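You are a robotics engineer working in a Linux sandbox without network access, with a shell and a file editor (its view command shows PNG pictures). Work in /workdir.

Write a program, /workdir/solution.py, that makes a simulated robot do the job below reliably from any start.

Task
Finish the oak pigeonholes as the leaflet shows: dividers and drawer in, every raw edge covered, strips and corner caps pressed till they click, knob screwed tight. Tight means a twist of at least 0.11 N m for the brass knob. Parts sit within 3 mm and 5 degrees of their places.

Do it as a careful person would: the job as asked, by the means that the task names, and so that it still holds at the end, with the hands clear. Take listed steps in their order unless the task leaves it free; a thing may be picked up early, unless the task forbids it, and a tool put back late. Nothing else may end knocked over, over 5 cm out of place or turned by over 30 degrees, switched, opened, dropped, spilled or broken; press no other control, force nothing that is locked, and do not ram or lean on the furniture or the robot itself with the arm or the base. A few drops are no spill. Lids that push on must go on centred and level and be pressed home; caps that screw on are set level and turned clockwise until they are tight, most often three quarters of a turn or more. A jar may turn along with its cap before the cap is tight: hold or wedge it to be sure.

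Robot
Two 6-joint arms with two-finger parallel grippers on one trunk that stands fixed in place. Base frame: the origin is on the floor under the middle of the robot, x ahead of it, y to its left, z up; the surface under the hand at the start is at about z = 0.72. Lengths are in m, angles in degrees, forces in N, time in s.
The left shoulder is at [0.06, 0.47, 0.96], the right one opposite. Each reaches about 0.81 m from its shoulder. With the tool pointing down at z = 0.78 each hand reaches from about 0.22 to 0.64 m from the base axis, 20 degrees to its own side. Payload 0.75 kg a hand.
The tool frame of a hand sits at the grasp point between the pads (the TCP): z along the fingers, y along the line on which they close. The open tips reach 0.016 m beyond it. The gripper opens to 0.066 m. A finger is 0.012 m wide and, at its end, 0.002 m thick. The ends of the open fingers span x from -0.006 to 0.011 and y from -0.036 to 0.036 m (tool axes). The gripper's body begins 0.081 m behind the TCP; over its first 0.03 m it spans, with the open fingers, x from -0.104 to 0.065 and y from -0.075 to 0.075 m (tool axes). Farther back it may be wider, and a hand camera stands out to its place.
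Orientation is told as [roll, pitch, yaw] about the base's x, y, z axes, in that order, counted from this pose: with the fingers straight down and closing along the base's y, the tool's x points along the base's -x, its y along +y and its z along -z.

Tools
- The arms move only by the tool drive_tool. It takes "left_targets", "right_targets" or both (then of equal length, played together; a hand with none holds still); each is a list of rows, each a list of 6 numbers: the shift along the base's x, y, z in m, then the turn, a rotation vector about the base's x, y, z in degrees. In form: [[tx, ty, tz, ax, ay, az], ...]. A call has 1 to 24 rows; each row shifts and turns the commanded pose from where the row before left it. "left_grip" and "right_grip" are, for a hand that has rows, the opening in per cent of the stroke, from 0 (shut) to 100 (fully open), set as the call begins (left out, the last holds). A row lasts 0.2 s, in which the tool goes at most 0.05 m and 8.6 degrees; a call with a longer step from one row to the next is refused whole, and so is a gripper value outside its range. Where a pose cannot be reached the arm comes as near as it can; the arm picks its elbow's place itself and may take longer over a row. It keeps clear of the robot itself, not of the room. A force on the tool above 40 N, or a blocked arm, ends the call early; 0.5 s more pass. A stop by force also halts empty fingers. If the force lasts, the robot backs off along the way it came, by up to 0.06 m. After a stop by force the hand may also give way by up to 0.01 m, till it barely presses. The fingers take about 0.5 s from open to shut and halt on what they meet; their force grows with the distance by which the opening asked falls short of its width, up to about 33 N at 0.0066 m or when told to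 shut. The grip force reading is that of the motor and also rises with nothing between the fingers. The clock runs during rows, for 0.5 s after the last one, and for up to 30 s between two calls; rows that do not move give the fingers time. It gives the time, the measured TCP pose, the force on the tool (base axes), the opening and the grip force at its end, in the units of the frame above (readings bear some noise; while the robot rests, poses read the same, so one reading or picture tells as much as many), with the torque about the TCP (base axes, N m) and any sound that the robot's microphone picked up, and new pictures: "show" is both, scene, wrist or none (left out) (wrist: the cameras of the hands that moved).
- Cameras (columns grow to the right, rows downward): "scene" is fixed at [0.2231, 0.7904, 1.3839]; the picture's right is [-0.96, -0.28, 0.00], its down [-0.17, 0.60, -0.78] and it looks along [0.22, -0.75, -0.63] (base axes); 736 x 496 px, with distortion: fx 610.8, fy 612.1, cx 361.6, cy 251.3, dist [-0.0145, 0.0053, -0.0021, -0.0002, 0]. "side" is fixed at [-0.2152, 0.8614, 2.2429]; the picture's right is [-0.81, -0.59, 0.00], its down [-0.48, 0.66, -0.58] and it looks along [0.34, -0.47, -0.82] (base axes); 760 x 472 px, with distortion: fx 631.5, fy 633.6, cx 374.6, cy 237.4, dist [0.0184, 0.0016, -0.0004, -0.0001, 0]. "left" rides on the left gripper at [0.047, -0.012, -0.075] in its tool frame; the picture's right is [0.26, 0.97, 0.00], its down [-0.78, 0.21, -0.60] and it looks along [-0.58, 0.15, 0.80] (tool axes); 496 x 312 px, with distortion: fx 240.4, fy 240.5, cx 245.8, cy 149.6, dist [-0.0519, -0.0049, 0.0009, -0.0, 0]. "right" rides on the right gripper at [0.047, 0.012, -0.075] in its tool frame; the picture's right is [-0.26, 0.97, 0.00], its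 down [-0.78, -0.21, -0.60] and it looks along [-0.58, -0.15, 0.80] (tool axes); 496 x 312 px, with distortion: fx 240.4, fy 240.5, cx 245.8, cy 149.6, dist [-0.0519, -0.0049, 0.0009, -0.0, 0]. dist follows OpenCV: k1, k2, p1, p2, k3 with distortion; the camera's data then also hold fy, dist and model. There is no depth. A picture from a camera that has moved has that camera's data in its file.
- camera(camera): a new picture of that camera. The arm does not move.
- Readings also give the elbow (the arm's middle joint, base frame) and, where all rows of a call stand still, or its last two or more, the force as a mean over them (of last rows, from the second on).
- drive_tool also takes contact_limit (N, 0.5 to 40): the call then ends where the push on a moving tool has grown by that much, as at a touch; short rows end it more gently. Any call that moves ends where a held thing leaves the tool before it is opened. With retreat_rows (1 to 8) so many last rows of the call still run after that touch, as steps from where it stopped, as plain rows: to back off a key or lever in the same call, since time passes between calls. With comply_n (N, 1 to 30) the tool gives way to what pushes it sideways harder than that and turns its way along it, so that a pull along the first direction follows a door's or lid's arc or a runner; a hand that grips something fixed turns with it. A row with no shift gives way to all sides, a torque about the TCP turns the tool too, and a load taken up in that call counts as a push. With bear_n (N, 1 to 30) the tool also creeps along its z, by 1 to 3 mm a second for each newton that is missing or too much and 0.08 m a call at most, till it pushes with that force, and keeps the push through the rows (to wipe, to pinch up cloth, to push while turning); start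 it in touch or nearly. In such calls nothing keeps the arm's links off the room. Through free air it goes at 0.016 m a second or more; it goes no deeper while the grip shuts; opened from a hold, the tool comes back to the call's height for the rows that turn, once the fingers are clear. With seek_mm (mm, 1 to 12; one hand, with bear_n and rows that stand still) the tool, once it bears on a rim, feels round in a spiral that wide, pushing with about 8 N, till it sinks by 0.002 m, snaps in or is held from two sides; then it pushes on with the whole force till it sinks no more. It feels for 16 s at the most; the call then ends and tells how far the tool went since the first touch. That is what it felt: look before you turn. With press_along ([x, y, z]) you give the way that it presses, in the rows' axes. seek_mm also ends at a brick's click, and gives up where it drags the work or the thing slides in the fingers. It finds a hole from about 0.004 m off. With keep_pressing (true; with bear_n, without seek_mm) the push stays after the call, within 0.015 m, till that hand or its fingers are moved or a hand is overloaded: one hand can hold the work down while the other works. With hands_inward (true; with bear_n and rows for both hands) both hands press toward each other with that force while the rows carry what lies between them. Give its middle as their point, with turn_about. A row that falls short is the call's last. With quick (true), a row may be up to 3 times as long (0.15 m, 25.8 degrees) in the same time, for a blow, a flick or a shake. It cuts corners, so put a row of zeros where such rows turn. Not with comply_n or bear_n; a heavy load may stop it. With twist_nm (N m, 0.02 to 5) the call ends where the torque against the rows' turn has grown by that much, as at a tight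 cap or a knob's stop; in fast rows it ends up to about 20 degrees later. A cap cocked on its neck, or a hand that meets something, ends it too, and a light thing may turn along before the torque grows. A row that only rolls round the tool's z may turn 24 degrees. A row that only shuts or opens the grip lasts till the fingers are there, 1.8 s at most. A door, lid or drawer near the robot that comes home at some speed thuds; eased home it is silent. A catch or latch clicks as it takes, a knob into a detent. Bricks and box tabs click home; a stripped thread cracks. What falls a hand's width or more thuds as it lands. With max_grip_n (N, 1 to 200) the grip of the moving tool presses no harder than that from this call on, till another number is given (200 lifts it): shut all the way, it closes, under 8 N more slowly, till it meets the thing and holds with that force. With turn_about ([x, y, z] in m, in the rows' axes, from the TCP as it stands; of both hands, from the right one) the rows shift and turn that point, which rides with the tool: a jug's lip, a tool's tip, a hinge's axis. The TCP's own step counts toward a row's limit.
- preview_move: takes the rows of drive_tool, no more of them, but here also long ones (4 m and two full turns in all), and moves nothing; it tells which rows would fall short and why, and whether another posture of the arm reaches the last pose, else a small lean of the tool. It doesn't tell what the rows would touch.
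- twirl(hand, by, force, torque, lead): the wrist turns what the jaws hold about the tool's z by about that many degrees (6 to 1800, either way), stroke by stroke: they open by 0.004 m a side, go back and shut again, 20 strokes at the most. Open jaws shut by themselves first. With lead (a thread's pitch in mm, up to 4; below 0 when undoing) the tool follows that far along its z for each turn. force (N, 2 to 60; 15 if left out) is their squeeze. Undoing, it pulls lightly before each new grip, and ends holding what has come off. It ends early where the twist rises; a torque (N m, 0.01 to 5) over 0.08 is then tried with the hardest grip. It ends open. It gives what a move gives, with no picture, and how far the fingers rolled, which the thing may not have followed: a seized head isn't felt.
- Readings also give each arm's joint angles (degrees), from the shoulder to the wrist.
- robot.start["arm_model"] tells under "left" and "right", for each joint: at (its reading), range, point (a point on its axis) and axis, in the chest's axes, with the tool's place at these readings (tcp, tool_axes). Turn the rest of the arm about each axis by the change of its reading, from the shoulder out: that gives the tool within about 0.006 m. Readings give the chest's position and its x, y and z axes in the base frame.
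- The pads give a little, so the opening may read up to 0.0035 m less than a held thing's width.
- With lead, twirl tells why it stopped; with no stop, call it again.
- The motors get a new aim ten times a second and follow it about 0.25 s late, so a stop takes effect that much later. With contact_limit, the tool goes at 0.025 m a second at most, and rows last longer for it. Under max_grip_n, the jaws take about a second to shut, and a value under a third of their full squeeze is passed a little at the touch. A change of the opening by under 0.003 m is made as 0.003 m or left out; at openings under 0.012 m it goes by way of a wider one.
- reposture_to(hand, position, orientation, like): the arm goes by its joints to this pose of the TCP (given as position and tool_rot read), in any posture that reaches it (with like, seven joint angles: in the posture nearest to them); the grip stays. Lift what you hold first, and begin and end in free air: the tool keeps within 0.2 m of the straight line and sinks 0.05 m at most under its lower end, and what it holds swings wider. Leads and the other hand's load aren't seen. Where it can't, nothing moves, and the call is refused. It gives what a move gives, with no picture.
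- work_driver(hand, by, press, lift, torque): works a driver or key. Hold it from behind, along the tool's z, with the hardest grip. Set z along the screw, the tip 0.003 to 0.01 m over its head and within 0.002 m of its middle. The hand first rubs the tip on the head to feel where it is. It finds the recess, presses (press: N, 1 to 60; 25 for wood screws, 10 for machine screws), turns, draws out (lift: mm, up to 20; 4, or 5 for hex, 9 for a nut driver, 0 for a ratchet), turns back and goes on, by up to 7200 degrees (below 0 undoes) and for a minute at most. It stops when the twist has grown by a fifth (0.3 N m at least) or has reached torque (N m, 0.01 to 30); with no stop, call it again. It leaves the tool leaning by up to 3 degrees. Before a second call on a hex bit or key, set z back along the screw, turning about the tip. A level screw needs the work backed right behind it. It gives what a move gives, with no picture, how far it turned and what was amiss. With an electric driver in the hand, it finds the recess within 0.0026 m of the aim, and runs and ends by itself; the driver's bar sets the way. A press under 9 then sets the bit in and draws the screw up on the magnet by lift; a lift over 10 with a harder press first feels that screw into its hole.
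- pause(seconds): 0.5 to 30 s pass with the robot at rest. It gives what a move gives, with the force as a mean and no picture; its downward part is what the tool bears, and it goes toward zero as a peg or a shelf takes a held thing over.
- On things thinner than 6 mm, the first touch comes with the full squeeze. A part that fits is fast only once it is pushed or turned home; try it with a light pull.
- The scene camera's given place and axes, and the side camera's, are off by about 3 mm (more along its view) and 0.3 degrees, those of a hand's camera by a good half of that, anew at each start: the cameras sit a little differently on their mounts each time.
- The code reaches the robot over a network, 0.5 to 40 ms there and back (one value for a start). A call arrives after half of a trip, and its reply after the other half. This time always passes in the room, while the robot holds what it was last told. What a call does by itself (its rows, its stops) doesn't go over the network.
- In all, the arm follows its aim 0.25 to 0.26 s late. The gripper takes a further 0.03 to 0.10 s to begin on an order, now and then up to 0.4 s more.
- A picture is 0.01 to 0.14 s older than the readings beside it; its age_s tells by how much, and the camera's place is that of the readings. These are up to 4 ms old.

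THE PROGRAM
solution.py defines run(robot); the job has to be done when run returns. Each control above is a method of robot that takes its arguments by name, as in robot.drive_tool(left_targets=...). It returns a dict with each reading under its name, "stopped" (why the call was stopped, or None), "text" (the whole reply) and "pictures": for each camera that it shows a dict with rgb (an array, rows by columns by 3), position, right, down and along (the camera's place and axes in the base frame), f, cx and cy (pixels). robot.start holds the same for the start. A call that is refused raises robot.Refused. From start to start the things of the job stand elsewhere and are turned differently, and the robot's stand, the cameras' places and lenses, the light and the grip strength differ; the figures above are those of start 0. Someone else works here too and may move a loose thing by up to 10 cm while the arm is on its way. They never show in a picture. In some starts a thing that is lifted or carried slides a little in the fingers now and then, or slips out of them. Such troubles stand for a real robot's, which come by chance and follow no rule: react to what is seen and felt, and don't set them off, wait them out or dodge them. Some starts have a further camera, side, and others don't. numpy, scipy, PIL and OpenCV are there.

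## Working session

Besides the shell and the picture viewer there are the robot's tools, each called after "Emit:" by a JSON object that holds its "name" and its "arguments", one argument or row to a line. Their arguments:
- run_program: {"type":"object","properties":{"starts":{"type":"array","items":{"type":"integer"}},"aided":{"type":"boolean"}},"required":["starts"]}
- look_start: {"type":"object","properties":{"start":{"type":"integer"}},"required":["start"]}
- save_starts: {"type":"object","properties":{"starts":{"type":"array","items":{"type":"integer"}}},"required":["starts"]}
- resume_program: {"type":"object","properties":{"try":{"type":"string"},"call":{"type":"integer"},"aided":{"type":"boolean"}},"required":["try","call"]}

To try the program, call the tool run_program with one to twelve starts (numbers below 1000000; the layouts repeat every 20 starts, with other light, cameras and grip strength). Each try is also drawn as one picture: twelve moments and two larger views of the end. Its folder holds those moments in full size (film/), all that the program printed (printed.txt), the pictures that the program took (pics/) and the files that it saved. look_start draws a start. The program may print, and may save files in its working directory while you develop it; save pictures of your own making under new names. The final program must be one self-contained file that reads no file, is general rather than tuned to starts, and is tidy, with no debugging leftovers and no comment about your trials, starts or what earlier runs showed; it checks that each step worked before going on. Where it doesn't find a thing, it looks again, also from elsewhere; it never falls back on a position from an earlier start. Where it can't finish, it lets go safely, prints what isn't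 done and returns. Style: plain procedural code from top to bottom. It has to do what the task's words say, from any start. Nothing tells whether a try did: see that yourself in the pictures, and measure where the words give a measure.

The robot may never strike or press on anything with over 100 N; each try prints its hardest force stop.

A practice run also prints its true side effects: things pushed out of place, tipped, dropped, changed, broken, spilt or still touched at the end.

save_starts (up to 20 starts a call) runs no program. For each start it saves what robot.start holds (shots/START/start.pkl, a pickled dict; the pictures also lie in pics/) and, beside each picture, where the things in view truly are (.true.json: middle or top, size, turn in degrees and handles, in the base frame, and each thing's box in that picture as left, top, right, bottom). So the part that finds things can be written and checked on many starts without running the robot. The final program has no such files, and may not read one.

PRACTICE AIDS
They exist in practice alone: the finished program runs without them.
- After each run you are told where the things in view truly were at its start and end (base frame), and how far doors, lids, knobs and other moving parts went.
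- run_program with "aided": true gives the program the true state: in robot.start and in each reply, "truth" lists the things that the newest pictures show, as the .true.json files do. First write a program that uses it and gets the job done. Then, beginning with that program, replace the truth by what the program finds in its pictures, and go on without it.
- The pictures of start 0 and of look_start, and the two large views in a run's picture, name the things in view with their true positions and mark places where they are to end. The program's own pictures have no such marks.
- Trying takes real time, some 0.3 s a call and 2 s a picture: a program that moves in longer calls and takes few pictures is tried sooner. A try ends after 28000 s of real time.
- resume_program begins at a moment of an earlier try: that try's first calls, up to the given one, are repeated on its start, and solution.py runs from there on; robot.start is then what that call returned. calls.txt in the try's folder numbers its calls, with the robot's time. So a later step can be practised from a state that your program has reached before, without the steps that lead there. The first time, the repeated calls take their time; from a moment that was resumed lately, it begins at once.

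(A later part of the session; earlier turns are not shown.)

View /workdir/tmp/m1.png

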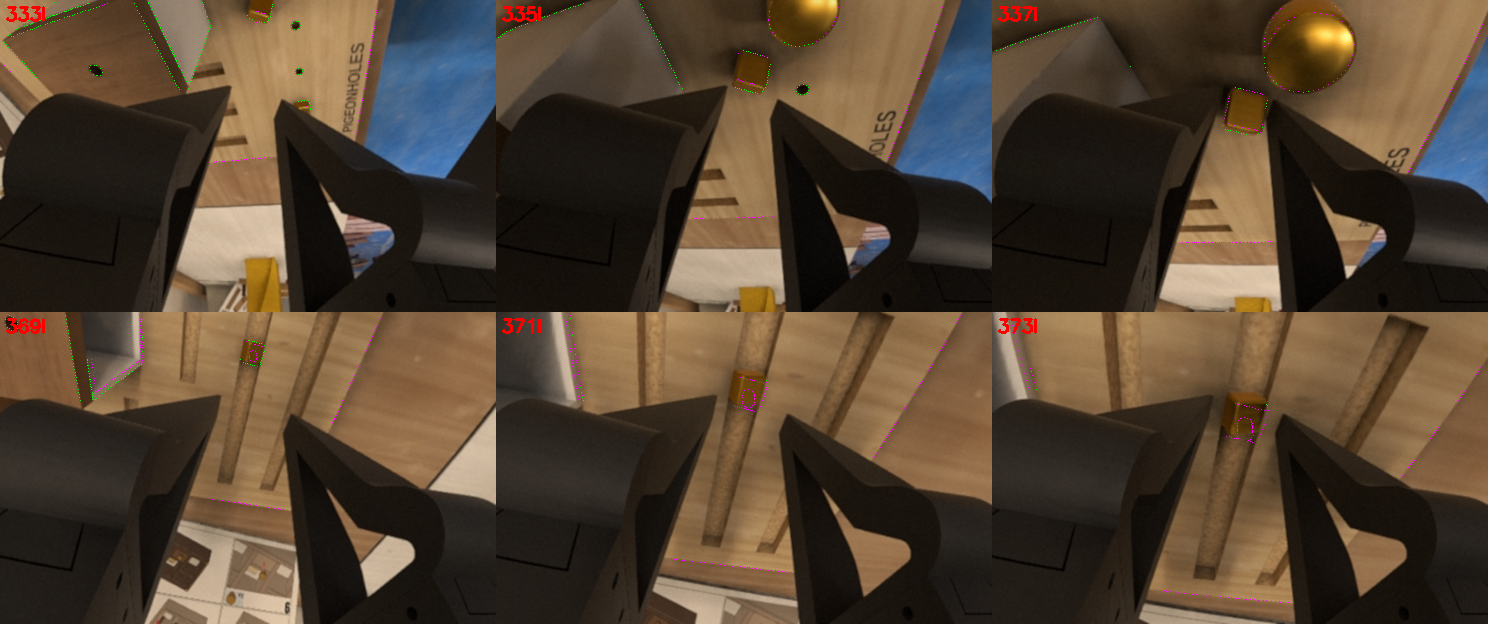

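```bash
cd /workdir; ls; ls src dev tmp | head -120; wc -l src/*.py; cat dev/mk.py; cat tmp/j1.py
```

```text
dev
old
pics
runs
shots
solution.py
src
start0
tmp
dev:
__pycache__
ba.py
base.py
common.py
harness.py
kitp.py
lg.sh
lib0.py
mk.py
mont.py
rd.py
undef.py
view.py

src:
a_head.py
b_paint.py
b_shapes.py
c_vision.py
c_wsearch.py
c_xfallen.py
d_kin.py
e_track.py
f_move.py
g_plan.py
h_job.py

tmp:
a.py
a.txt
b.py
b.txt
ba.pkl
bench.py
c.py
c1.py
c2.py
c3.py
cache_035_start50_151.pkl
cache_035_start50_190.pkl
cache_035_start50_38.pkl
cache_035_start50_78.pkl
cache_035_start51_107.pkl
cache_035_start51_181.pkl
cache_035_start51_262.pkl
cache_035_start51_38.pkl
cache_035_start51_68.pkl
cache_035_start52_153.pkl
cache_035_start52_188.pkl
cache_035_start52_227.pkl
cache_035_start52_38.pkl
cache_035_start52_77.pkl
cache_035_start53_113.pkl
cache_035_start53_150.pkl
cache_035_start53_38.pkl
cache_035_start53_78.pkl
cache_036_start50_64.pkl
cache_036_start50_90.pkl
cache_037_start53_64.pkl
cache_038_start54_135.pkl
cache_038_start54_166.pkl
cache_038_start54_41.pkl
cache_038_start54_71.pkl
cache_038_start55_110.pkl
cache_038_start55_153.pkl
cache_038_start55_41.pkl
cache_038_start55_76.pkl
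cache_038_start56_138.pkl
cache_038_start56_41.pkl
cache_038_start56_61.pkl
cache_038_start57_116.pkl
cache_038_start57_42.pkl
cache_038_start58_42.pkl
cache_038_start58_98.pkl
cache_038_start59_108.pkl
cache_038_start59_177.pkl
cache_038_start59_202.pkl
cache_038_start59_232.pkl
cache_038_start59_38.pkl
cache_038_start60_112.pkl
cache_038_start60_182.pkl
cache_038_start60_208.pkl
cache_038_start60_40.pkl
cache_038_start61_104.pkl
cache_038_start61_41.pkl
cache_038_start62_147.pkl
cache_038_start62_42.pkl
cache_038_start62_72.pkl
cache_038_start63_127.pkl
cache_038_start63_38.pkl
cache_038_start64_42.pkl
cache_038_start65_127.pkl
cache_038_start65_156.pkl
cache_038_start65_183.pkl
cache_038_start65_211.pkl
cache_038_start65_249.pkl
cache_038_start65_43.pkl
cache_038_start65_71.pkl
cache_038_start65_99.pkl
cache_041_start78_510.pkl
cache_041_start79_387.pkl
cache_041_start79_416.pkl
cache_041_start79_752.pkl
cache_041_start80_634.pkl
cache_041_start83_519.pkl
cache_041_start83_650.pkl
cache_041_start83_881.pkl
cache_041_start86_347.pkl
cams.pkl
d.py
e.py
e1.py
e2.py
e3.py
e4.py
e5.py
e6.py
e7.py
e8.py
    69 src/a_head.py
    65 src/b_paint.py
   149 src/b_shapes.py
   237 src/c_vision.py
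    67 src/c_wsearch.py
   165 src/c_xfallen.py
    76 src/d_kin.py
   166 src/e_track.py
   117 src/f_move.py
   287 src/g_plan.py
   812 src/h_job.py
  2210 total
import sys,glob
src=''.join(open(f).read() for f in sorted(glob.glob('/workdir/src/*.py')))
src=src.replace('COUNT(length)','int(length / 1.5) + 1')
open('/workdir/solution.py','w').write(src+'\n\n'+open('/workdir/dev/harness.py').read()+'\n\n'+open(sys.argv[1]).read())
job=run
def run(robot):
    job(Proxy(robot))
```

```bash
cd /workdir; cp -r src old/src_ctx14; cat src/a_head.py src/b_paint.py src/b_shapes.py src/c_vision.py
```

```text
"""Assembles the oak pigeonholes with two arms, guided by the hand cameras.

Lengths are in mm and poses are 4 x 4 matrices.  The kit frame lies on the
packing board under the middle of the carcass: x toward the carcass's TOP,
z up.  Each picture is matched against a drawing of the kit, which tells where
the camera and the part in the fingers really are.
"""
from functools import lru_cache
from itertools import islice, product

import cv2
import numpy as np
from scipy import ndimage, optimize
from scipy.spatial import cKDTree
from scipy.spatial.transform import Rotation


class Trouble(Exception):
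    """A step did not work."""


class Slipped(Trouble):
    """The part has left the fingers."""


# ---------------------------------------------------------------- poses

def pose(x=0.0, y=0.0, z=0.0, yaw=0.0, pitch=0.0, roll=0.0):
    T = np.eye(4)
    T[:3, :3] = Rotation.from_euler("ZYX", [yaw, pitch, roll], degrees=True).as_matrix()
    T[:3, 3] = x, y, z
    return T


def inv(T):
    out = np.eye(4)
    out[:3, :3] = T[:3, :3].T
    out[:3, 3] = -T[:3, :3].T @ T[:3, 3]
    return out


def apply(T, points):
    return np.asarray(points, float) @ T[:3, :3].T + T[:3, 3]


def from_step(v):
    """The pose of a shift (mm) and a rotation vector (degrees)."""
    T = np.eye(4)
    T[:3, :3] = Rotation.from_rotvec(np.radians(v[3:6])).as_matrix()
    T[:3, 3] = v[:3]
    return T


def to_step(T):
    return np.r_[T[:3, 3], np.degrees(Rotation.from_matrix(T[:3, :3]).as_rotvec())]


def step_map(T):
    """Turns a small step in the frame T into the same step in T's parent frame."""
    R = T[:3, :3]
    A = np.zeros((6, 6))
    A[:3, :3] = A[3:, 3:] = R
    A[:3, 3:] = np.radians(np.cross(T[:3, 3], R.T).T)
    return A


def spread(*sigmas):
    return np.diag(np.square(np.array(sigmas, float)))


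# ---------------------------------------------------------------- paints and shapes

(NOTHING, ROBOT, TABLE, BOARD, BOARD_SIDE, BRACKET, REST, OAK, RAW, RAW_SIDE, SLOT, HOLE, WHITE, LABEL,
 STRIP, STRIP_SIDE, BRASS, BRASS_SIDE, FRONT, GREY, INSIDE) = range(21)
COLOURS = np.array([(133, 114, 90), (30, 28, 26), (124, 89, 59), (131, 98, 66), (101, 70, 43), (117, 83, 54),
                    (46, 30, 16), (68, 44, 26), (181, 139, 93), (112, 80, 50), (90, 62, 36), (38, 22, 10),
                    (184, 160, 137), (209, 171, 102), (105, 67, 42), (54, 32, 15), (139, 92, 24), (103, 60, 10),
                    (92, 62, 40), (135, 112, 93), (74, 62, 50)], float)
COLOUR_AXES = np.array([(0.33, 0.34, 0.33), (2.0, -2.0, 0.0), (0.5, 0.5, -1.0)])
BRASSES, VENEERS = (BRASS, BRASS_SIDE), (STRIP, STRIP_SIDE)
MIN_CONTRAST, MIN_HUE_CONTRAST = 0.3, 0.2
EDGE_WORTH = 0.5


def block(a, b, paints, cuts=(), radius=0.0):
    """A box between two corners, with the paints of its x, y and z faces and the boxes cut out of it."""
    cuts = [(np.minimum(p, q), np.maximum(p, q), np.array(inner)) for p, q, inner in cuts]
    return np.minimum(a, b), np.maximum(a, b), np.array(paints), cuts, radius


def drum(top, radius, height, paints, rounded=0.0):
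    """An upright cylinder under the middle of its top, with the paints of its wall and its top."""
    return np.array(top, float), radius, height, paints, rounded


def box_lines(corners, radius):
    for axis in range(3):
        u, v = (axis + 1) % 3, (axis + 2) % 3
        length = corners[1, axis] - corners[0, axis]
        if not 2 * radius + 1 < length < 2000:
            continue
        count = int(length / 1.5) + 1
        for i, j in ((0, 0), (0, 1), (1, 0), (1, 1)):
            points = np.zeros((count, 3))
            points[:, u], points[:, v] = corners[i, u], corners[j, v]
            points[:, axis] = corners[0, axis] + radius + (np.arange(count) + 0.5) / count * (length - 2 * radius)
            faces = [np.eye(3)[u] * (2 * i - 1), np.eye(3)[v] * (2 * j - 1)]
            yield (points, np.tile(np.eye(3)[axis] * length / count, (count, 1)), np.tile(faces, (count, 1, 1)),
                   np.full(count, radius))


def drum_lines(top, radius, height, _, rounded):
    angle = np.arange(48) * np.pi / 24
    out, up = np.c_[np.cos(angle), np.sin(angle), 0 * angle], np.tile([0.0, 0.0, 1.0], (48, 1))
    for drop, way in {0: 1, height: -1}.items():
        yield (top + radius * out - drop * up, np.cross(up, out) * radius * np.pi / 24, np.stack([out, way * up], 1),
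               np.full(48, rounded))
    for drop in np.arange(rounded + 0.75, height - rounded, 1.5):
        yield top + radius * out - drop * up, up, np.stack([out, out], 1), np.zeros(48)


def make_shape(blocks, drums=(), solids=None):
    """A rigid shape of blocks and drums, with points along all its edges and the boxes that a hand must avoid."""
    if solids is None:
        solids = [one[:2] for one in blocks] + [(top - (r, r, h), top + (r, r, 0)) for top, r, h, _, _ in drums if h]
    boxes = {}
    for lo, hi, _, cuts, radius in blocks:
        boxes[tuple(lo), tuple(hi)] = radius
        boxes.update({(tuple(p), tuple(q)): 0.0 for p, q, _ in cuts})
    lines = [line for corners, radius in boxes.items() for line in box_lines(np.array(corners, float), radius)]
    lines += [line for one in drums for line in drum_lines(*one)]
    points, steps, faces, radii = (np.concatenate(column) for column in zip(*lines))
    return {"blocks": blocks, "drums": drums, "points": points, "steps": steps, "faces": faces, "radii": radii,
            "lottery": np.arange(len(points)) * 0.618034 % 1, "solids": [np.sort(box, 0) for box in solids]}


# ---------------------------------------------------------------- the drawing of the kit

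TABLE_TOP = 720.0
RIM = 90.0
STRIP_HEAD = 8.0
SIDES = [(s, t) for s in (-1, 1) for t in (-1, 1)]


def carcass_shape():
    groove, slot, cuts = [RAW_SIDE, RAW_SIDE, WHITE], [SLOT] * 3, []
    for s, t in SIDES:
        cuts.append(((s * 94, t * 47.5 - 8.5, 6), (s * 97, t * 47.5 + 8.5, RIM), groove))
        cuts.append(((t * 32 - 6.5, s * 134.45, 6), (t * 32 + 6.5, s * 137.45, RIM), groove))
    for s in (-1, 1):
        cuts.append(((s * 102 - 2.5, -122.5, RIM - 9), (s * 102 + 2.5, 122.5, RIM), slot))
        cuts.append(((-82, s * 142.45 - 2.5, RIM - 9), (82, s * 142.45 + 2.5, RIM), slot))
    hollow = ((-94, -134.45, 6), (94, 134.45, RIM), [OAK, OAK, WHITE])
    walls = [((s * x, s * y, 0), (s * 110, s * 150.45, RIM)) for s in (-1, 1) for x, y in ((94, -150), (-110, 134.45))]
    return make_shape([block((-110, -150.45, 0), (110, 150.45, RIM), [OAK, OAK, RAW], cuts + [hollow] + cuts[:8]),
                       block((25, -25, 6), (75, 25, 6.1), [LABEL] * 3)],
                      [drum((s * 102, t * 142.45, RIM), 3.4, 0, [HOLE] * 2) for s, t in SIDES], walls)


def divider_shape(length, thickness, slot, grooved):
    y = thickness / 2
    cuts = [((t * 32 - 6.5, s * y, -84), (t * 32 + 6.5, s * (y - 3), 0), [RAW_SIDE] * 3) for s, t in SIDES if grooved]
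    cuts.append(((-slot / 2, -2.5, -9), (slot / 2, 2.5, 0), [SLOT] * 3))
    return make_shape([block((-length / 2, -y, -84), (length / 2, y, 0), [RAW_SIDE, OAK, RAW], cuts)])


def strip_shape(length, width):
    paints = [STRIP_SIDE, STRIP_SIDE, STRIP]
    return make_shape([block((-length / 2, -width / 2, -STRIP_HEAD), (length / 2, width / 2, 0), paints, radius=1.0),
                       block((12 - length / 2, -2, -14), (length / 2 - 12, 2, -STRIP_HEAD), paints)])


def cap_shape():
    return make_shape([block((-8, -8, -10), (8, 8, 0), [BRASS_SIDE, BRASS_SIDE, BRASS], radius=1.7)],
                      [drum((0, 0, -10), 3, 8, [BRASS_SIDE] * 2)])


def drawer_shape():
    hollow = ((-34.5, -23, -88), (34.5, 27, -16), [INSIDE] * 3)
    return make_shape([block((-38.5, -27, -12), (38.5, 27, 0), [OAK, OAK, FRONT], radius=0.5),
                       block((-38.4, -26.9, -92), (38.4, 26.9, -12), [GREY] * 3, [hollow])],
                      [drum((0, 0, 0), 3.2, 0, [HOLE] * 2)])


def knob_shape():
    return make_shape([], [drum((0, 0, 0), 12, 10.5, [BRASS_SIDE, BRASS], 1.0),
                           drum((0, 0, -10.5), 5, 9, [BRASS_SIDE] * 2), drum((0, 0, -19.5), 8, 2, [BRASS_SIDE] * 2),
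                           drum((0, 0, -21.5), 2.7, 9, [GREY] * 2)])


def board_shape(parts):
    blocks = [block((-175, -430, -18), (175, 430, 0), [BOARD_SIDE, BOARD_SIDE, BOARD]),
              block((-180, -3000, -40), (3000, 3000, -18), [TABLE] * 3)]
    for s, t in SIDES:
        corner = (s * 122.8, t * 163.2, 0)
        blocks.append(block(corner, (s * 81.4, t * 151.9, 12), [RAW_SIDE, RAW_SIDE, BRACKET]))
        blocks.append(block(corner, (s * 111.5, t * 121.8, 12), [RAW_SIDE, RAW_SIDE, BRACKET]))
    for part in parts:
        if part["kind"] == "strip":
            middle, half = part["nest"][:3, 3] * (1, 1, 0), part["foot"][0] / 2
            slot = (middle + (-half - 1, -2.6, 0.5), middle + (half + 1, 2.6, 8), [REST] * 3)
            blocks.append(block(middle - (half + 5, 5.1, 0), middle + (half + 5, 5.1, 8), [REST, REST, BOARD], [slot]))
    holes = [drum(part["nest"][:3, 3] * (1, 1, 0), 3.4, 0, [HOLE] * 2) for part in parts
             if part["kind"] in ("cap", "knob")]
    return make_shape(blocks, holes)


def kit_parts():
    """The parts in the leaflet's order.

    A part's origin is the middle of its top and its length lies along x.  Its
    foot (length, width, depth under the top) is what goes into the carcass,
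    its nest is where it is packed and its home is where it belongs.
    """
    parts = {}

    def add(name, kind, size, foot, shape, nest, home):
        parts[name] = {"name": name, "kind": kind, "size": size, "foot": foot, "shape": shape, "nest": nest,
                       "home": home, **HANDLING[kind]}

    upright, short = divider_shape(192.8, 16, 164, True), divider_shape(83.7, 12, 55, False)
    for name, y, home in (("left upright", 390, 47.5), ("right upright", 340, -47.5)):
        add(name, "divider", (192.8, 16), (192.8, 16, 84), upright, pose(50, y, 72), pose(0, home, RIM))
    for name, nest, home in (("middle divider", (105, 290), (-32, 0)), ("right divider", (105, 240), (32, -94.95)),
                             ("left divider", (-5, 290), (32, 94.95))):
        add(name, "divider", (83.7, 12), (83.7, 12, 84), short, pose(*nest, 72), pose(*home, RIM, 90))
    for corner, nest, s, t in (("far right", 390, 1, -1), ("far left", 306, 1, 1), ("near left", 264, -1, 1),
                               ("near right", 348, -1, -1)):
        add(corner + " cap", "cap", (16, 16), (0, 6, 18), cap_shape(), pose(-115, nest, 10), pose(s * 102, t * 142.45, RIM + 10))
    top = RIM + STRIP_HEAD
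    for i, (wall, s) in enumerate({"far": 1, "near": -1}.items()):
        add(wall + " strip", "strip", (268, 16), (244, 4, 14), strip_shape(268, 16), pose(-5, -244 + 39 * i, 16),
            pose(s * 102, 0, top, 90))
    for wall, nest, y in (("right wall", -400, -142.45), ("left wall", -283, 142.45), ("right upright", -361, -47.5),
                          ("left upright", -322, 47.5)):
        add(wall + " strip", "strip", (187, 16), (163, 4, 14), strip_shape(187, 16), pose(-55, nest, 16), pose(0, y, top))
    for i, divider in enumerate(["right divider", "left divider", "middle divider"]):
        add(divider + " strip", "strip", (78, 12), (54, 4, 14), strip_shape(78, 12), pose(110, -283 - 39 * i, 16),
            parts[divider]["home"] @ pose(z=STRIP_HEAD))
    add("drawer", "drawer", (77, 54), (76.8, 53.8, 92), drawer_shape(), pose(-10, 225, 92), pose(-66, 0, top, -90))
    add("knob", "knob", (24, 24), (0, 5.5, 30.5), knob_shape(), pose(-115, 215, 21.5), pose(-66, 0, top + 21.5))
    return parts


def kit_bodies(parts):
    """The shapes of the kit as it is packed, with their poses."""
    bodies = {"board": (board_shape(parts.values()), pose()), "carcass": (carcass_shape(), pose())}
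    bodies.update({name: (part["shape"], part["nest"]) for name, part in parts.items()})
    return bodies


# How each kind of part is handled.
#   depths, alongs, yaws: how far below its top, where along its length and which ways round it may be gripped
#   turns: which ways round it may sit
#   travel, loose: how deep its foot goes in, and how far of that it is simply lowered
#   entered: from what depths on it counts as having found its hole, and as being in it
#   dip, roll: how it is tilted as it enters (mm from end to end, degrees)
#   short: how far from the end and from the side of the hole its leading corner comes down
#   entry: that corner's way in; each stage is x, y (None: still short), z, the shares of dip and roll, and the push
MIDDLING = np.linspace(-0.24, 0.24, 9)
PANEL_ENTRY = [(None, None, -2.5, 1, 1, (0, 0, 0)), (1.2, None, -2.5, 1, 1, (0.4, 0, 0)),
               (1.2, None, -3, 0, 1, (0.4, 0, -0.5)), (0.8, 0.8, -3.5, 0, 1, (0, 0.6, -0.5)),
               (0, 0.2, -5, 0, 0, (0, 0, -1.3))]
STRIP_ENTRY = [(None, None, -2, 1, 1, (0, 0, -2)), (None, 1, -3.8, 1, 1, (0, 1, -3)),
               (None, 0.5, -5.6, 1, 0, (0, 0.6, -3)), (None, -1.2, -5.6, 1, 0, (0, -0.8, -3)),
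               (2, 0.3, -5.6, 0.8, 0, (1.4, 0, -3)), (1.5, 0, -5.4, 0, 0, (1.2, 0, -3))]
CAP_ENTRY = [(None, None, -1.5, 1, 1, (0, 0, -1)), (None, 0.8, -2.5, 0, 1, (0, 0.6, -1.5)),
             (0, 0.2, -5, 0, 0, (0, 0, -1.3))]
KNOB_ENTRY = [(None, None, -1.2, 1, 1, (0, 0, -1)), (None, 0.8, -2.2, 0, 1, (0, 0.6, -1.5)),
              (0, 0.2, -2.5, 0, 0, (0, 0, -1.3))]
HANDLING = {
    "divider": {"depths": (36, 29, 22), "alongs": MIDDLING, "yaws": (0, 180), "turns": (0, 180), "travel": 84,
                "loose": 84, "entered": (3.5, 6.6), "dip": 7, "roll": 20, "short": (2.5, 3), "entry": PANEL_ENTRY},
    "cap": {"depths": (7.7,), "alongs": (0,), "yaws": (0, 90, 180, 270), "turns": (0, 90, 180, 270), "travel": 8,
            "loose": 7, "entered": (2, 4.2), "dip": 0, "roll": 20, "short": (0, 1.4), "entry": CAP_ENTRY},
    "strip": {"depths": (6.4,), "alongs": (0, 0.04, -0.04, 0.08, -0.08), "yaws": (0, 180), "turns": (0, 180), "travel": 6,
              "loose": 5.4, "dip": 9, "roll": 20, "short": (7, 2.2), "entry": STRIP_ENTRY},
    "drawer": {"depths": (28,), "alongs": (0,), "yaws": (0, 180), "turns": (0,), "travel": 92,
               "loose": 62, "entered": (3.5, 6.6), "dip": 7, "roll": 6, "short": (3, 3), "entry": PANEL_ENTRY},
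    "knob": {"depths": (9,), "alongs": (0,), "yaws": range(0, 360, 45), "turns": range(0, 360, 45), "travel": 9,
             "loose": 3, "entered": (-0.3, 0.3), "dip": 0, "roll": 18, "short": (0, 1), "entry": KNOB_ENTRY},
}
CLICKING, SMALL = ("cap", "strip"), ("cap", "strip", "knob")

# ---------------------------------------------------------------- pictures

def read_picture(picture):
    """What the matching needs of a picture: lens, stated pose, colours, the robot's own pixels."""
    rgb = np.asarray(picture["rgb"], np.float32)
    soft = cv2.GaussianBlur(rgb, (0, 0), 1.3)
    red, green, blue = soft[..., 0], soft[..., 1], soft[..., 2]
    robot = ((red < 75) & (red - blue < 0.30 * red + 2.5)).astype(np.uint8)
    robot = cv2.morphologyEx(robot, cv2.MORPH_OPEN, np.ones((5, 5), np.uint8))
    stated = np.eye(4)
    stated[:3, :3] = Rotation.from_matrix(np.array([picture[k] for k in ("right", "down", "along")]).T).as_matrix()
    stated[:3, 3] = np.array(picture["position"]) * 1000
    return {"rgb": rgb, "stated": stated, "size": np.array(rgb.shape[1::-1]),
            "robot": cv2.dilate(robot, np.ones((3, 3), np.uint8)).astype(np.float32),
            "f": np.array([picture["f"], picture.get("fy", picture["f"])]),
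            "centre": np.array([picture["cx"], picture["cy"]]),
            "dist": np.array(picture.get("dist", np.zeros(5)), float)}


def distort(view, xy):
    k1, k2, p1, p2, k3 = view["dist"]
    x, y = xy[..., 0], xy[..., 1]
    r2 = np.minimum(x * x + y * y, 3.0)
    gain = 1 + r2 * (k1 + r2 * (k2 + r2 * k3))
    return np.stack([x * gain + 2 * p1 * x * y + p2 * (r2 + 2 * x * x),
                     y * gain + 2 * p2 * x * y + p1 * (r2 + 2 * y * y)], -1)


def project(view, points):
    """Pixels of points that are given in the camera's frame."""
    return distort(view, points[..., :2] / np.maximum(points[..., 2:], 1.0)) * view["f"] + view["centre"]


def rays_of(view, pixels):
    wanted = (pixels - view["centre"]) / view["f"]
    xy = wanted.copy()
    for _ in range(7):
        xy += wanted - distort(view, xy)
    return np.concatenate([xy, np.ones_like(xy[..., :1])], -1)


def sample(image, pixels):
    flat = np.asarray(pixels, np.float32).reshape(len(pixels), -1, 2)
    out = [cv2.remap(image, part[..., 0], part[..., 1], cv2.INTER_LINEAR, borderMode=cv2.BORDER_REPLICATE)
           for part in np.array_split(flat, len(flat) // 30000 + 1)]
    return np.concatenate(out).reshape(pixels.shape[:-1] + image.shape[2:])


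def in_frame(view, pixels, margin):
    return np.all((pixels > margin) & (pixels < view["size"] - 1 - margin), -1)


# ---------------------------------------------------------------- drawing the kit

def slabs(origin, inverse, lo, hi):
    a, b = (lo - origin) * inverse, (hi - origin) * inverse
    return np.minimum(a, b), np.maximum(a, b)


def cast(bodies, camera, rays):
    """Depth and paint that each ray of the camera meets first, and the index of that body."""
    depth = np.full(len(rays), 1e9)
    paint = np.full(len(rays), NOTHING)
    owner = np.full(len(rays), -1)
    for index, (shape, T) in enumerate(bodies.values()):
        local = inv(T) @ camera
        origin, way = local[:3, 3], rays @ local[:3, :3].T
        inverse = 1 / np.where(np.abs(way) < 1e-9, 1e-9, way)
        for lo, hi, paints, cuts, _ in shape["blocks"]:
            near, far = slabs(origin, inverse, lo, hi)
            enter, leave = near.max(1), far.min(1)
            hit = np.flatnonzero((enter < leave) & (enter > 0) & (enter < depth))
            if not len(hit):
                continue
            enter, leave, met = enter[hit], leave[hit], paints[near[hit].argmax(1)]
            for cut_lo, cut_hi, cut_paints in cuts:
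                near, far = slabs(origin, inverse[hit], cut_lo, cut_hi)
                inside = (near.max(1) < enter + 1e-4) & (far.min(1) > enter)
                enter = np.where(inside, far.min(1), enter)
                met = np.where(inside, cut_paints[far.argmin(1)], met)
            good = (enter < leave - 1e-4) & (enter < depth[hit])
            depth[hit[good]], paint[hit[good]], owner[hit[good]] = enter[good], met[good], index
        for top, radius, height, paints, _ in shape["drums"]:
            off, square = origin - top, np.sum(way[:, :2] ** 2, 1) + 1e-12
            middle = -way[:, :2] @ off[:2] / square
            half = np.sqrt(np.maximum(middle ** 2 - (off[:2] @ off[:2] - radius ** 2) / square, 0))
            near, far = slabs(off[2], inverse[:, 2], -height - 1e-3, 0.0)
            enter = np.maximum(middle - half, near)
            good = (enter < np.minimum(middle + half, far)) & (enter > 0) & (enter < depth + 0.3)
            depth[good], owner[good] = enter[good], index
            paint[good] = np.where(middle - half > near, *paints)[good]
    return depth, paint, owner


def outline(view, bodies, camera, wanted, spacing):
    """Points along the visible edges of the wanted bodies, with the change of colour across each."""
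    found = []
    for name in wanted:
        index, (shape, T) = list(bodies).index(name), bodies[name]
        to_camera = inv(camera) @ T
        points = apply(to_camera, shape["points"])
        pixels = project(view, points)
        along = project(view, points + shape["steps"] @ to_camera[:3, :3].T) - pixels
        length = np.hypot(*along.T) + 1e-9
        chosen = shape["lottery"] < length / spacing
        ids = np.flatnonzero(chosen & (points[:, 2] > 15) & in_frame(view, pixels, 2))
        along = along[ids] / length[ids, None]
        found.append((np.full(len(ids), index), ids, points[ids], pixels[ids], along[:, ::-1] * [1, -1],
                      apply(to_camera, shape["points"][ids] - rounding(shape, ids, inv(to_camera)[:3, 3]))))
    body, ids, sharp, pixels, normal, points = (np.concatenate(column) for column in zip(*found))
    probes = pixels + np.array([-0.35, 0.35, -1.6, 1.6])[:, None, None] * normal
    depth, paint, owner = (a.reshape(4, -1) for a in cast(bodies, camera, rays_of(view, probes.reshape(-1, 2))))
    slack = 1.0 + 0.012 * sharp[:, 2]
    own = (owner[:2] == body) & (np.abs(depth[:2] - sharp[:, 2]) < slack)
    seen = own.any(0) & (depth[:2].min(0) > sharp[:, 2] - 2 * slack) & (paint[0] != paint[1])
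    seen &= (paint[2] == paint[0]) & (paint[3] == paint[1]) & (paint[:2] != ROBOT).all(0)
    edges = {"body": body, "id": ids, "point": points, "normal": normal, "before": paint[0], "after": paint[1],
             "pixel": project(view, points)}
    return {key: value[seen] for key, value in edges.items()}


def rounding(shape, ids, eye):
    """How far the visible line of a rounded edge lies inside the sharp corner."""
    a, b = shape["faces"][ids, 0], shape["faces"][ids, 1]
    to_eye = eye - shape["points"][ids]
    ea, eb = np.sum(to_eye * a, 1, keepdims=True), np.sum(to_eye * b, 1, keepdims=True)
    way = np.where(ea * eb < 0, np.abs(eb) * a + np.abs(ea) * b, a + b)
    way /= np.linalg.norm(way, axis=1, keepdims=True) + 1e-9
    return shape["radii"][ids, None] * (a + b - way)


# ---------------------------------------------------------------- matching edges

def expected_change(edges):
    """The change of brightness and hue across each edge; none can be told between two glossy faces."""
    paints = np.array([edges["before"], edges["after"]])
    change = np.diff(np.log(COLOURS[paints] + 12), axis=0)[0] @ COLOUR_AXES.T
    change[np.isin(paints, BRASSES).all(0) | np.isin(paints, VENEERS).all(0)] = 0
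    return change


def likeness(change, expected):
    """How well the changes of colour seen along each line agree with the one expected there (0 to 1)."""
    size = np.linalg.norm(expected, axis=1)[:, None] + 1e-9
    along = np.maximum(np.einsum("nsk,nk->ns", change, expected) / size, 0)
    agreement = along / (np.linalg.norm(change, axis=2) + 1e-6)
    return np.tanh(along / (0.45 * size + 0.1)) * agreement ** 2 * (size > MIN_HUE_CONTRAST)


def edge_profiles(view, edges, reach):
    """How well each step across each edge fits the colours that should meet there (0 to 1)."""
    steps = np.arange(-reach - 1.5, reach + 1.6, 0.5)
    normal = edges["normal"][:, None]
    line = edges["pixel"][:, None] + steps[:, None] * normal
    tangent = normal[..., ::-1] * [1, -1]
    colour = sum(sample(view["rgb"], line + k * tangent) for k in (-1.5, -0.5, 0.5, 1.5)) / 4
    colour = ndimage.gaussian_filter1d(colour, 1.0, axis=1)
    before, after = colour[:, :-6], colour[:, 6:]
    change, expected = (np.log(after + 12) - np.log(before + 12)) @ COLOUR_AXES.T, expected_change(edges)
    # Shadows and gloss can reverse the change of brightness, but leave that of hue.
    fit = np.maximum(likeness(change, expected), 0.9 * likeness(change * (0.15, 1, 1), expected * (0, 1, 1)))
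    slope = np.linalg.norm(colour[:, 4:-2] - colour[:, 2:-4], axis=2)
    blind = (sample(view["robot"], line) > 0) | ~in_frame(view, line, 1)
    blind = ndimage.maximum_filter1d(blind, 7, axis=1)[:, 3:-3]
    return steps[3:-3], np.where(blind, 0, fit), slope, blind


def edge_candidates(view, edges, reach, count):
    """The best few places across each edge: offsets in pixels, their fit, and whether the edge is hidden."""
    steps, fit, slope, blind = edge_profiles(view, edges, reach)
    left, mid, right = slope[:, :-2], slope[:, 1:-1], slope[:, 2:]
    score = np.where((mid > left) & (mid >= right), fit[:, 1:-1], 0)
    offset = steps[1:-1] + 0.25 * np.clip((left - right) / np.minimum(left + right - 2 * mid, -1e-6), -1, 1)
    best = np.argsort(-score, 1)[:, :count]
    return np.take_along_axis(offset, best, 1), np.take_along_axis(score, best, 1), blind[:, len(steps) // 2]


def edge_jacobian(view, edges, frame):
    """Pixels that each edge moves across itself per step of a frame (given in the camera's) that carries it."""
    points = edges["point"]
    pull = np.stack([np.sum((project(view, points + 0.01 * axis) - edges["pixel"]) * edges["normal"], 1) / 0.01
                     for axis in np.eye(3)], 1) @ frame[:3, :3]
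    return np.c_[pull, np.radians(np.cross(apply(inv(frame), points), pull))]


def solve_edges(jacobian, offsets, scores, mean, prior, search):
    """The step that lays most edges on candidates, and the information gained."""
    values, vectors = np.linalg.eigh(prior)
    root = vectors * np.sqrt(np.maximum(values, 0))
    J, offsets = jacobian @ root, offsets - (jacobian @ mean)[:, None]
    sway = np.sqrt(np.mean(np.sum(J * J, 1)))
    starts = np.linalg.lstsq(root, -mean, rcond=1e-6)[0][None]
    widths = [1.2, 0.8, 0.6, 0.6]
    if search:
        starts = np.r_[starts, np.random.default_rng(0).normal(size=(search, len(mean)))]
        widths = list(np.geomspace(max(0.3 * sway, 1.5), 0.8, 9)) + [0.6]
    for width in widths:
        miss = offsets - (starts @ J.T)[..., None]
        near = scores * np.exp(-0.5 * (miss / width) ** 2)
        merit = EDGE_WORTH * near.max(2).sum(1) - 0.5 * np.sum(starts ** 2, 1)
        keep = np.argsort(-merit)[:max(12, len(starts) // 4)]
        share = near[keep] / (near[keep].sum(2, keepdims=True) + 0.25) * scores * EDGE_WORTH / width ** 2
        weight = share.sum(2)
        H = (J.T * weight[:, None]) @ J + np.eye(len(mean))
        starts = np.linalg.solve(H, ((share * offsets).sum(2) @ J)[..., None])[..., 0]
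    return mean + root @ starts[0], (jacobian.T * weight[0]) @ jacobian


def match(view, bodies, camera, wanted, frame, prior, carried):
    """Corrects a frame (given in the kit's) so that the wanted bodies' edges fit the picture.

    The frame carries the camera or the wanted bodies.  Gives the step in that
    frame, the information on it, and how many edge points fit and are in view.
    """
    total = np.eye(4)
    rounds = [(True, 8.0), (True, 6.0), (False, 4.0), (False, 4.0)]
    for number, (search, spacing) in enumerate(rounds):
        motion = frame @ total @ inv(frame)
        eye = motion @ camera if carried == "camera" else camera
        placed = {name: (shape, motion @ T if carried == "bodies" and name in wanted else T)
                  for name, (shape, T) in bodies.items()}
        edges = outline(view, placed, eye, wanted, spacing)
        distinct = np.linalg.norm(expected_change(edges), axis=1) > MIN_CONTRAST
        edges = {key: value[distinct] for key, value in edges.items()}
        if len(edges["id"]) < 6:
            return np.zeros(6), np.zeros((6, 6)), 0, 0
        jacobian = edge_jacobian(view, edges, inv(eye) @ frame @ total) * (-1 if carried == "camera" else 1)
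        sway = np.sqrt(np.mean(np.sum(jacobian @ prior * jacobian, 1)))
        reach = np.ceil(np.clip(3 * sway, 4, [60, 10, 4, 4][number]))
        offsets, scores, hidden = edge_candidates(view, edges, reach, int(2 + reach // 12))
        tries = int(np.clip(8 * sway ** 1.5, 20, 600) if number == 0 else 20) if search else 0
        step, info = solve_edges(jacobian, offsets, scores, -to_step(total), prior, tries)
        total = total @ from_step(step)
    fits = ((np.abs(offsets - (jacobian @ step)[:, None]) < 1.0) & (scores > 0.3)).any(1)
    return to_step(total), info, int(fits.sum()), int(np.sum(~hidden | fits))
```

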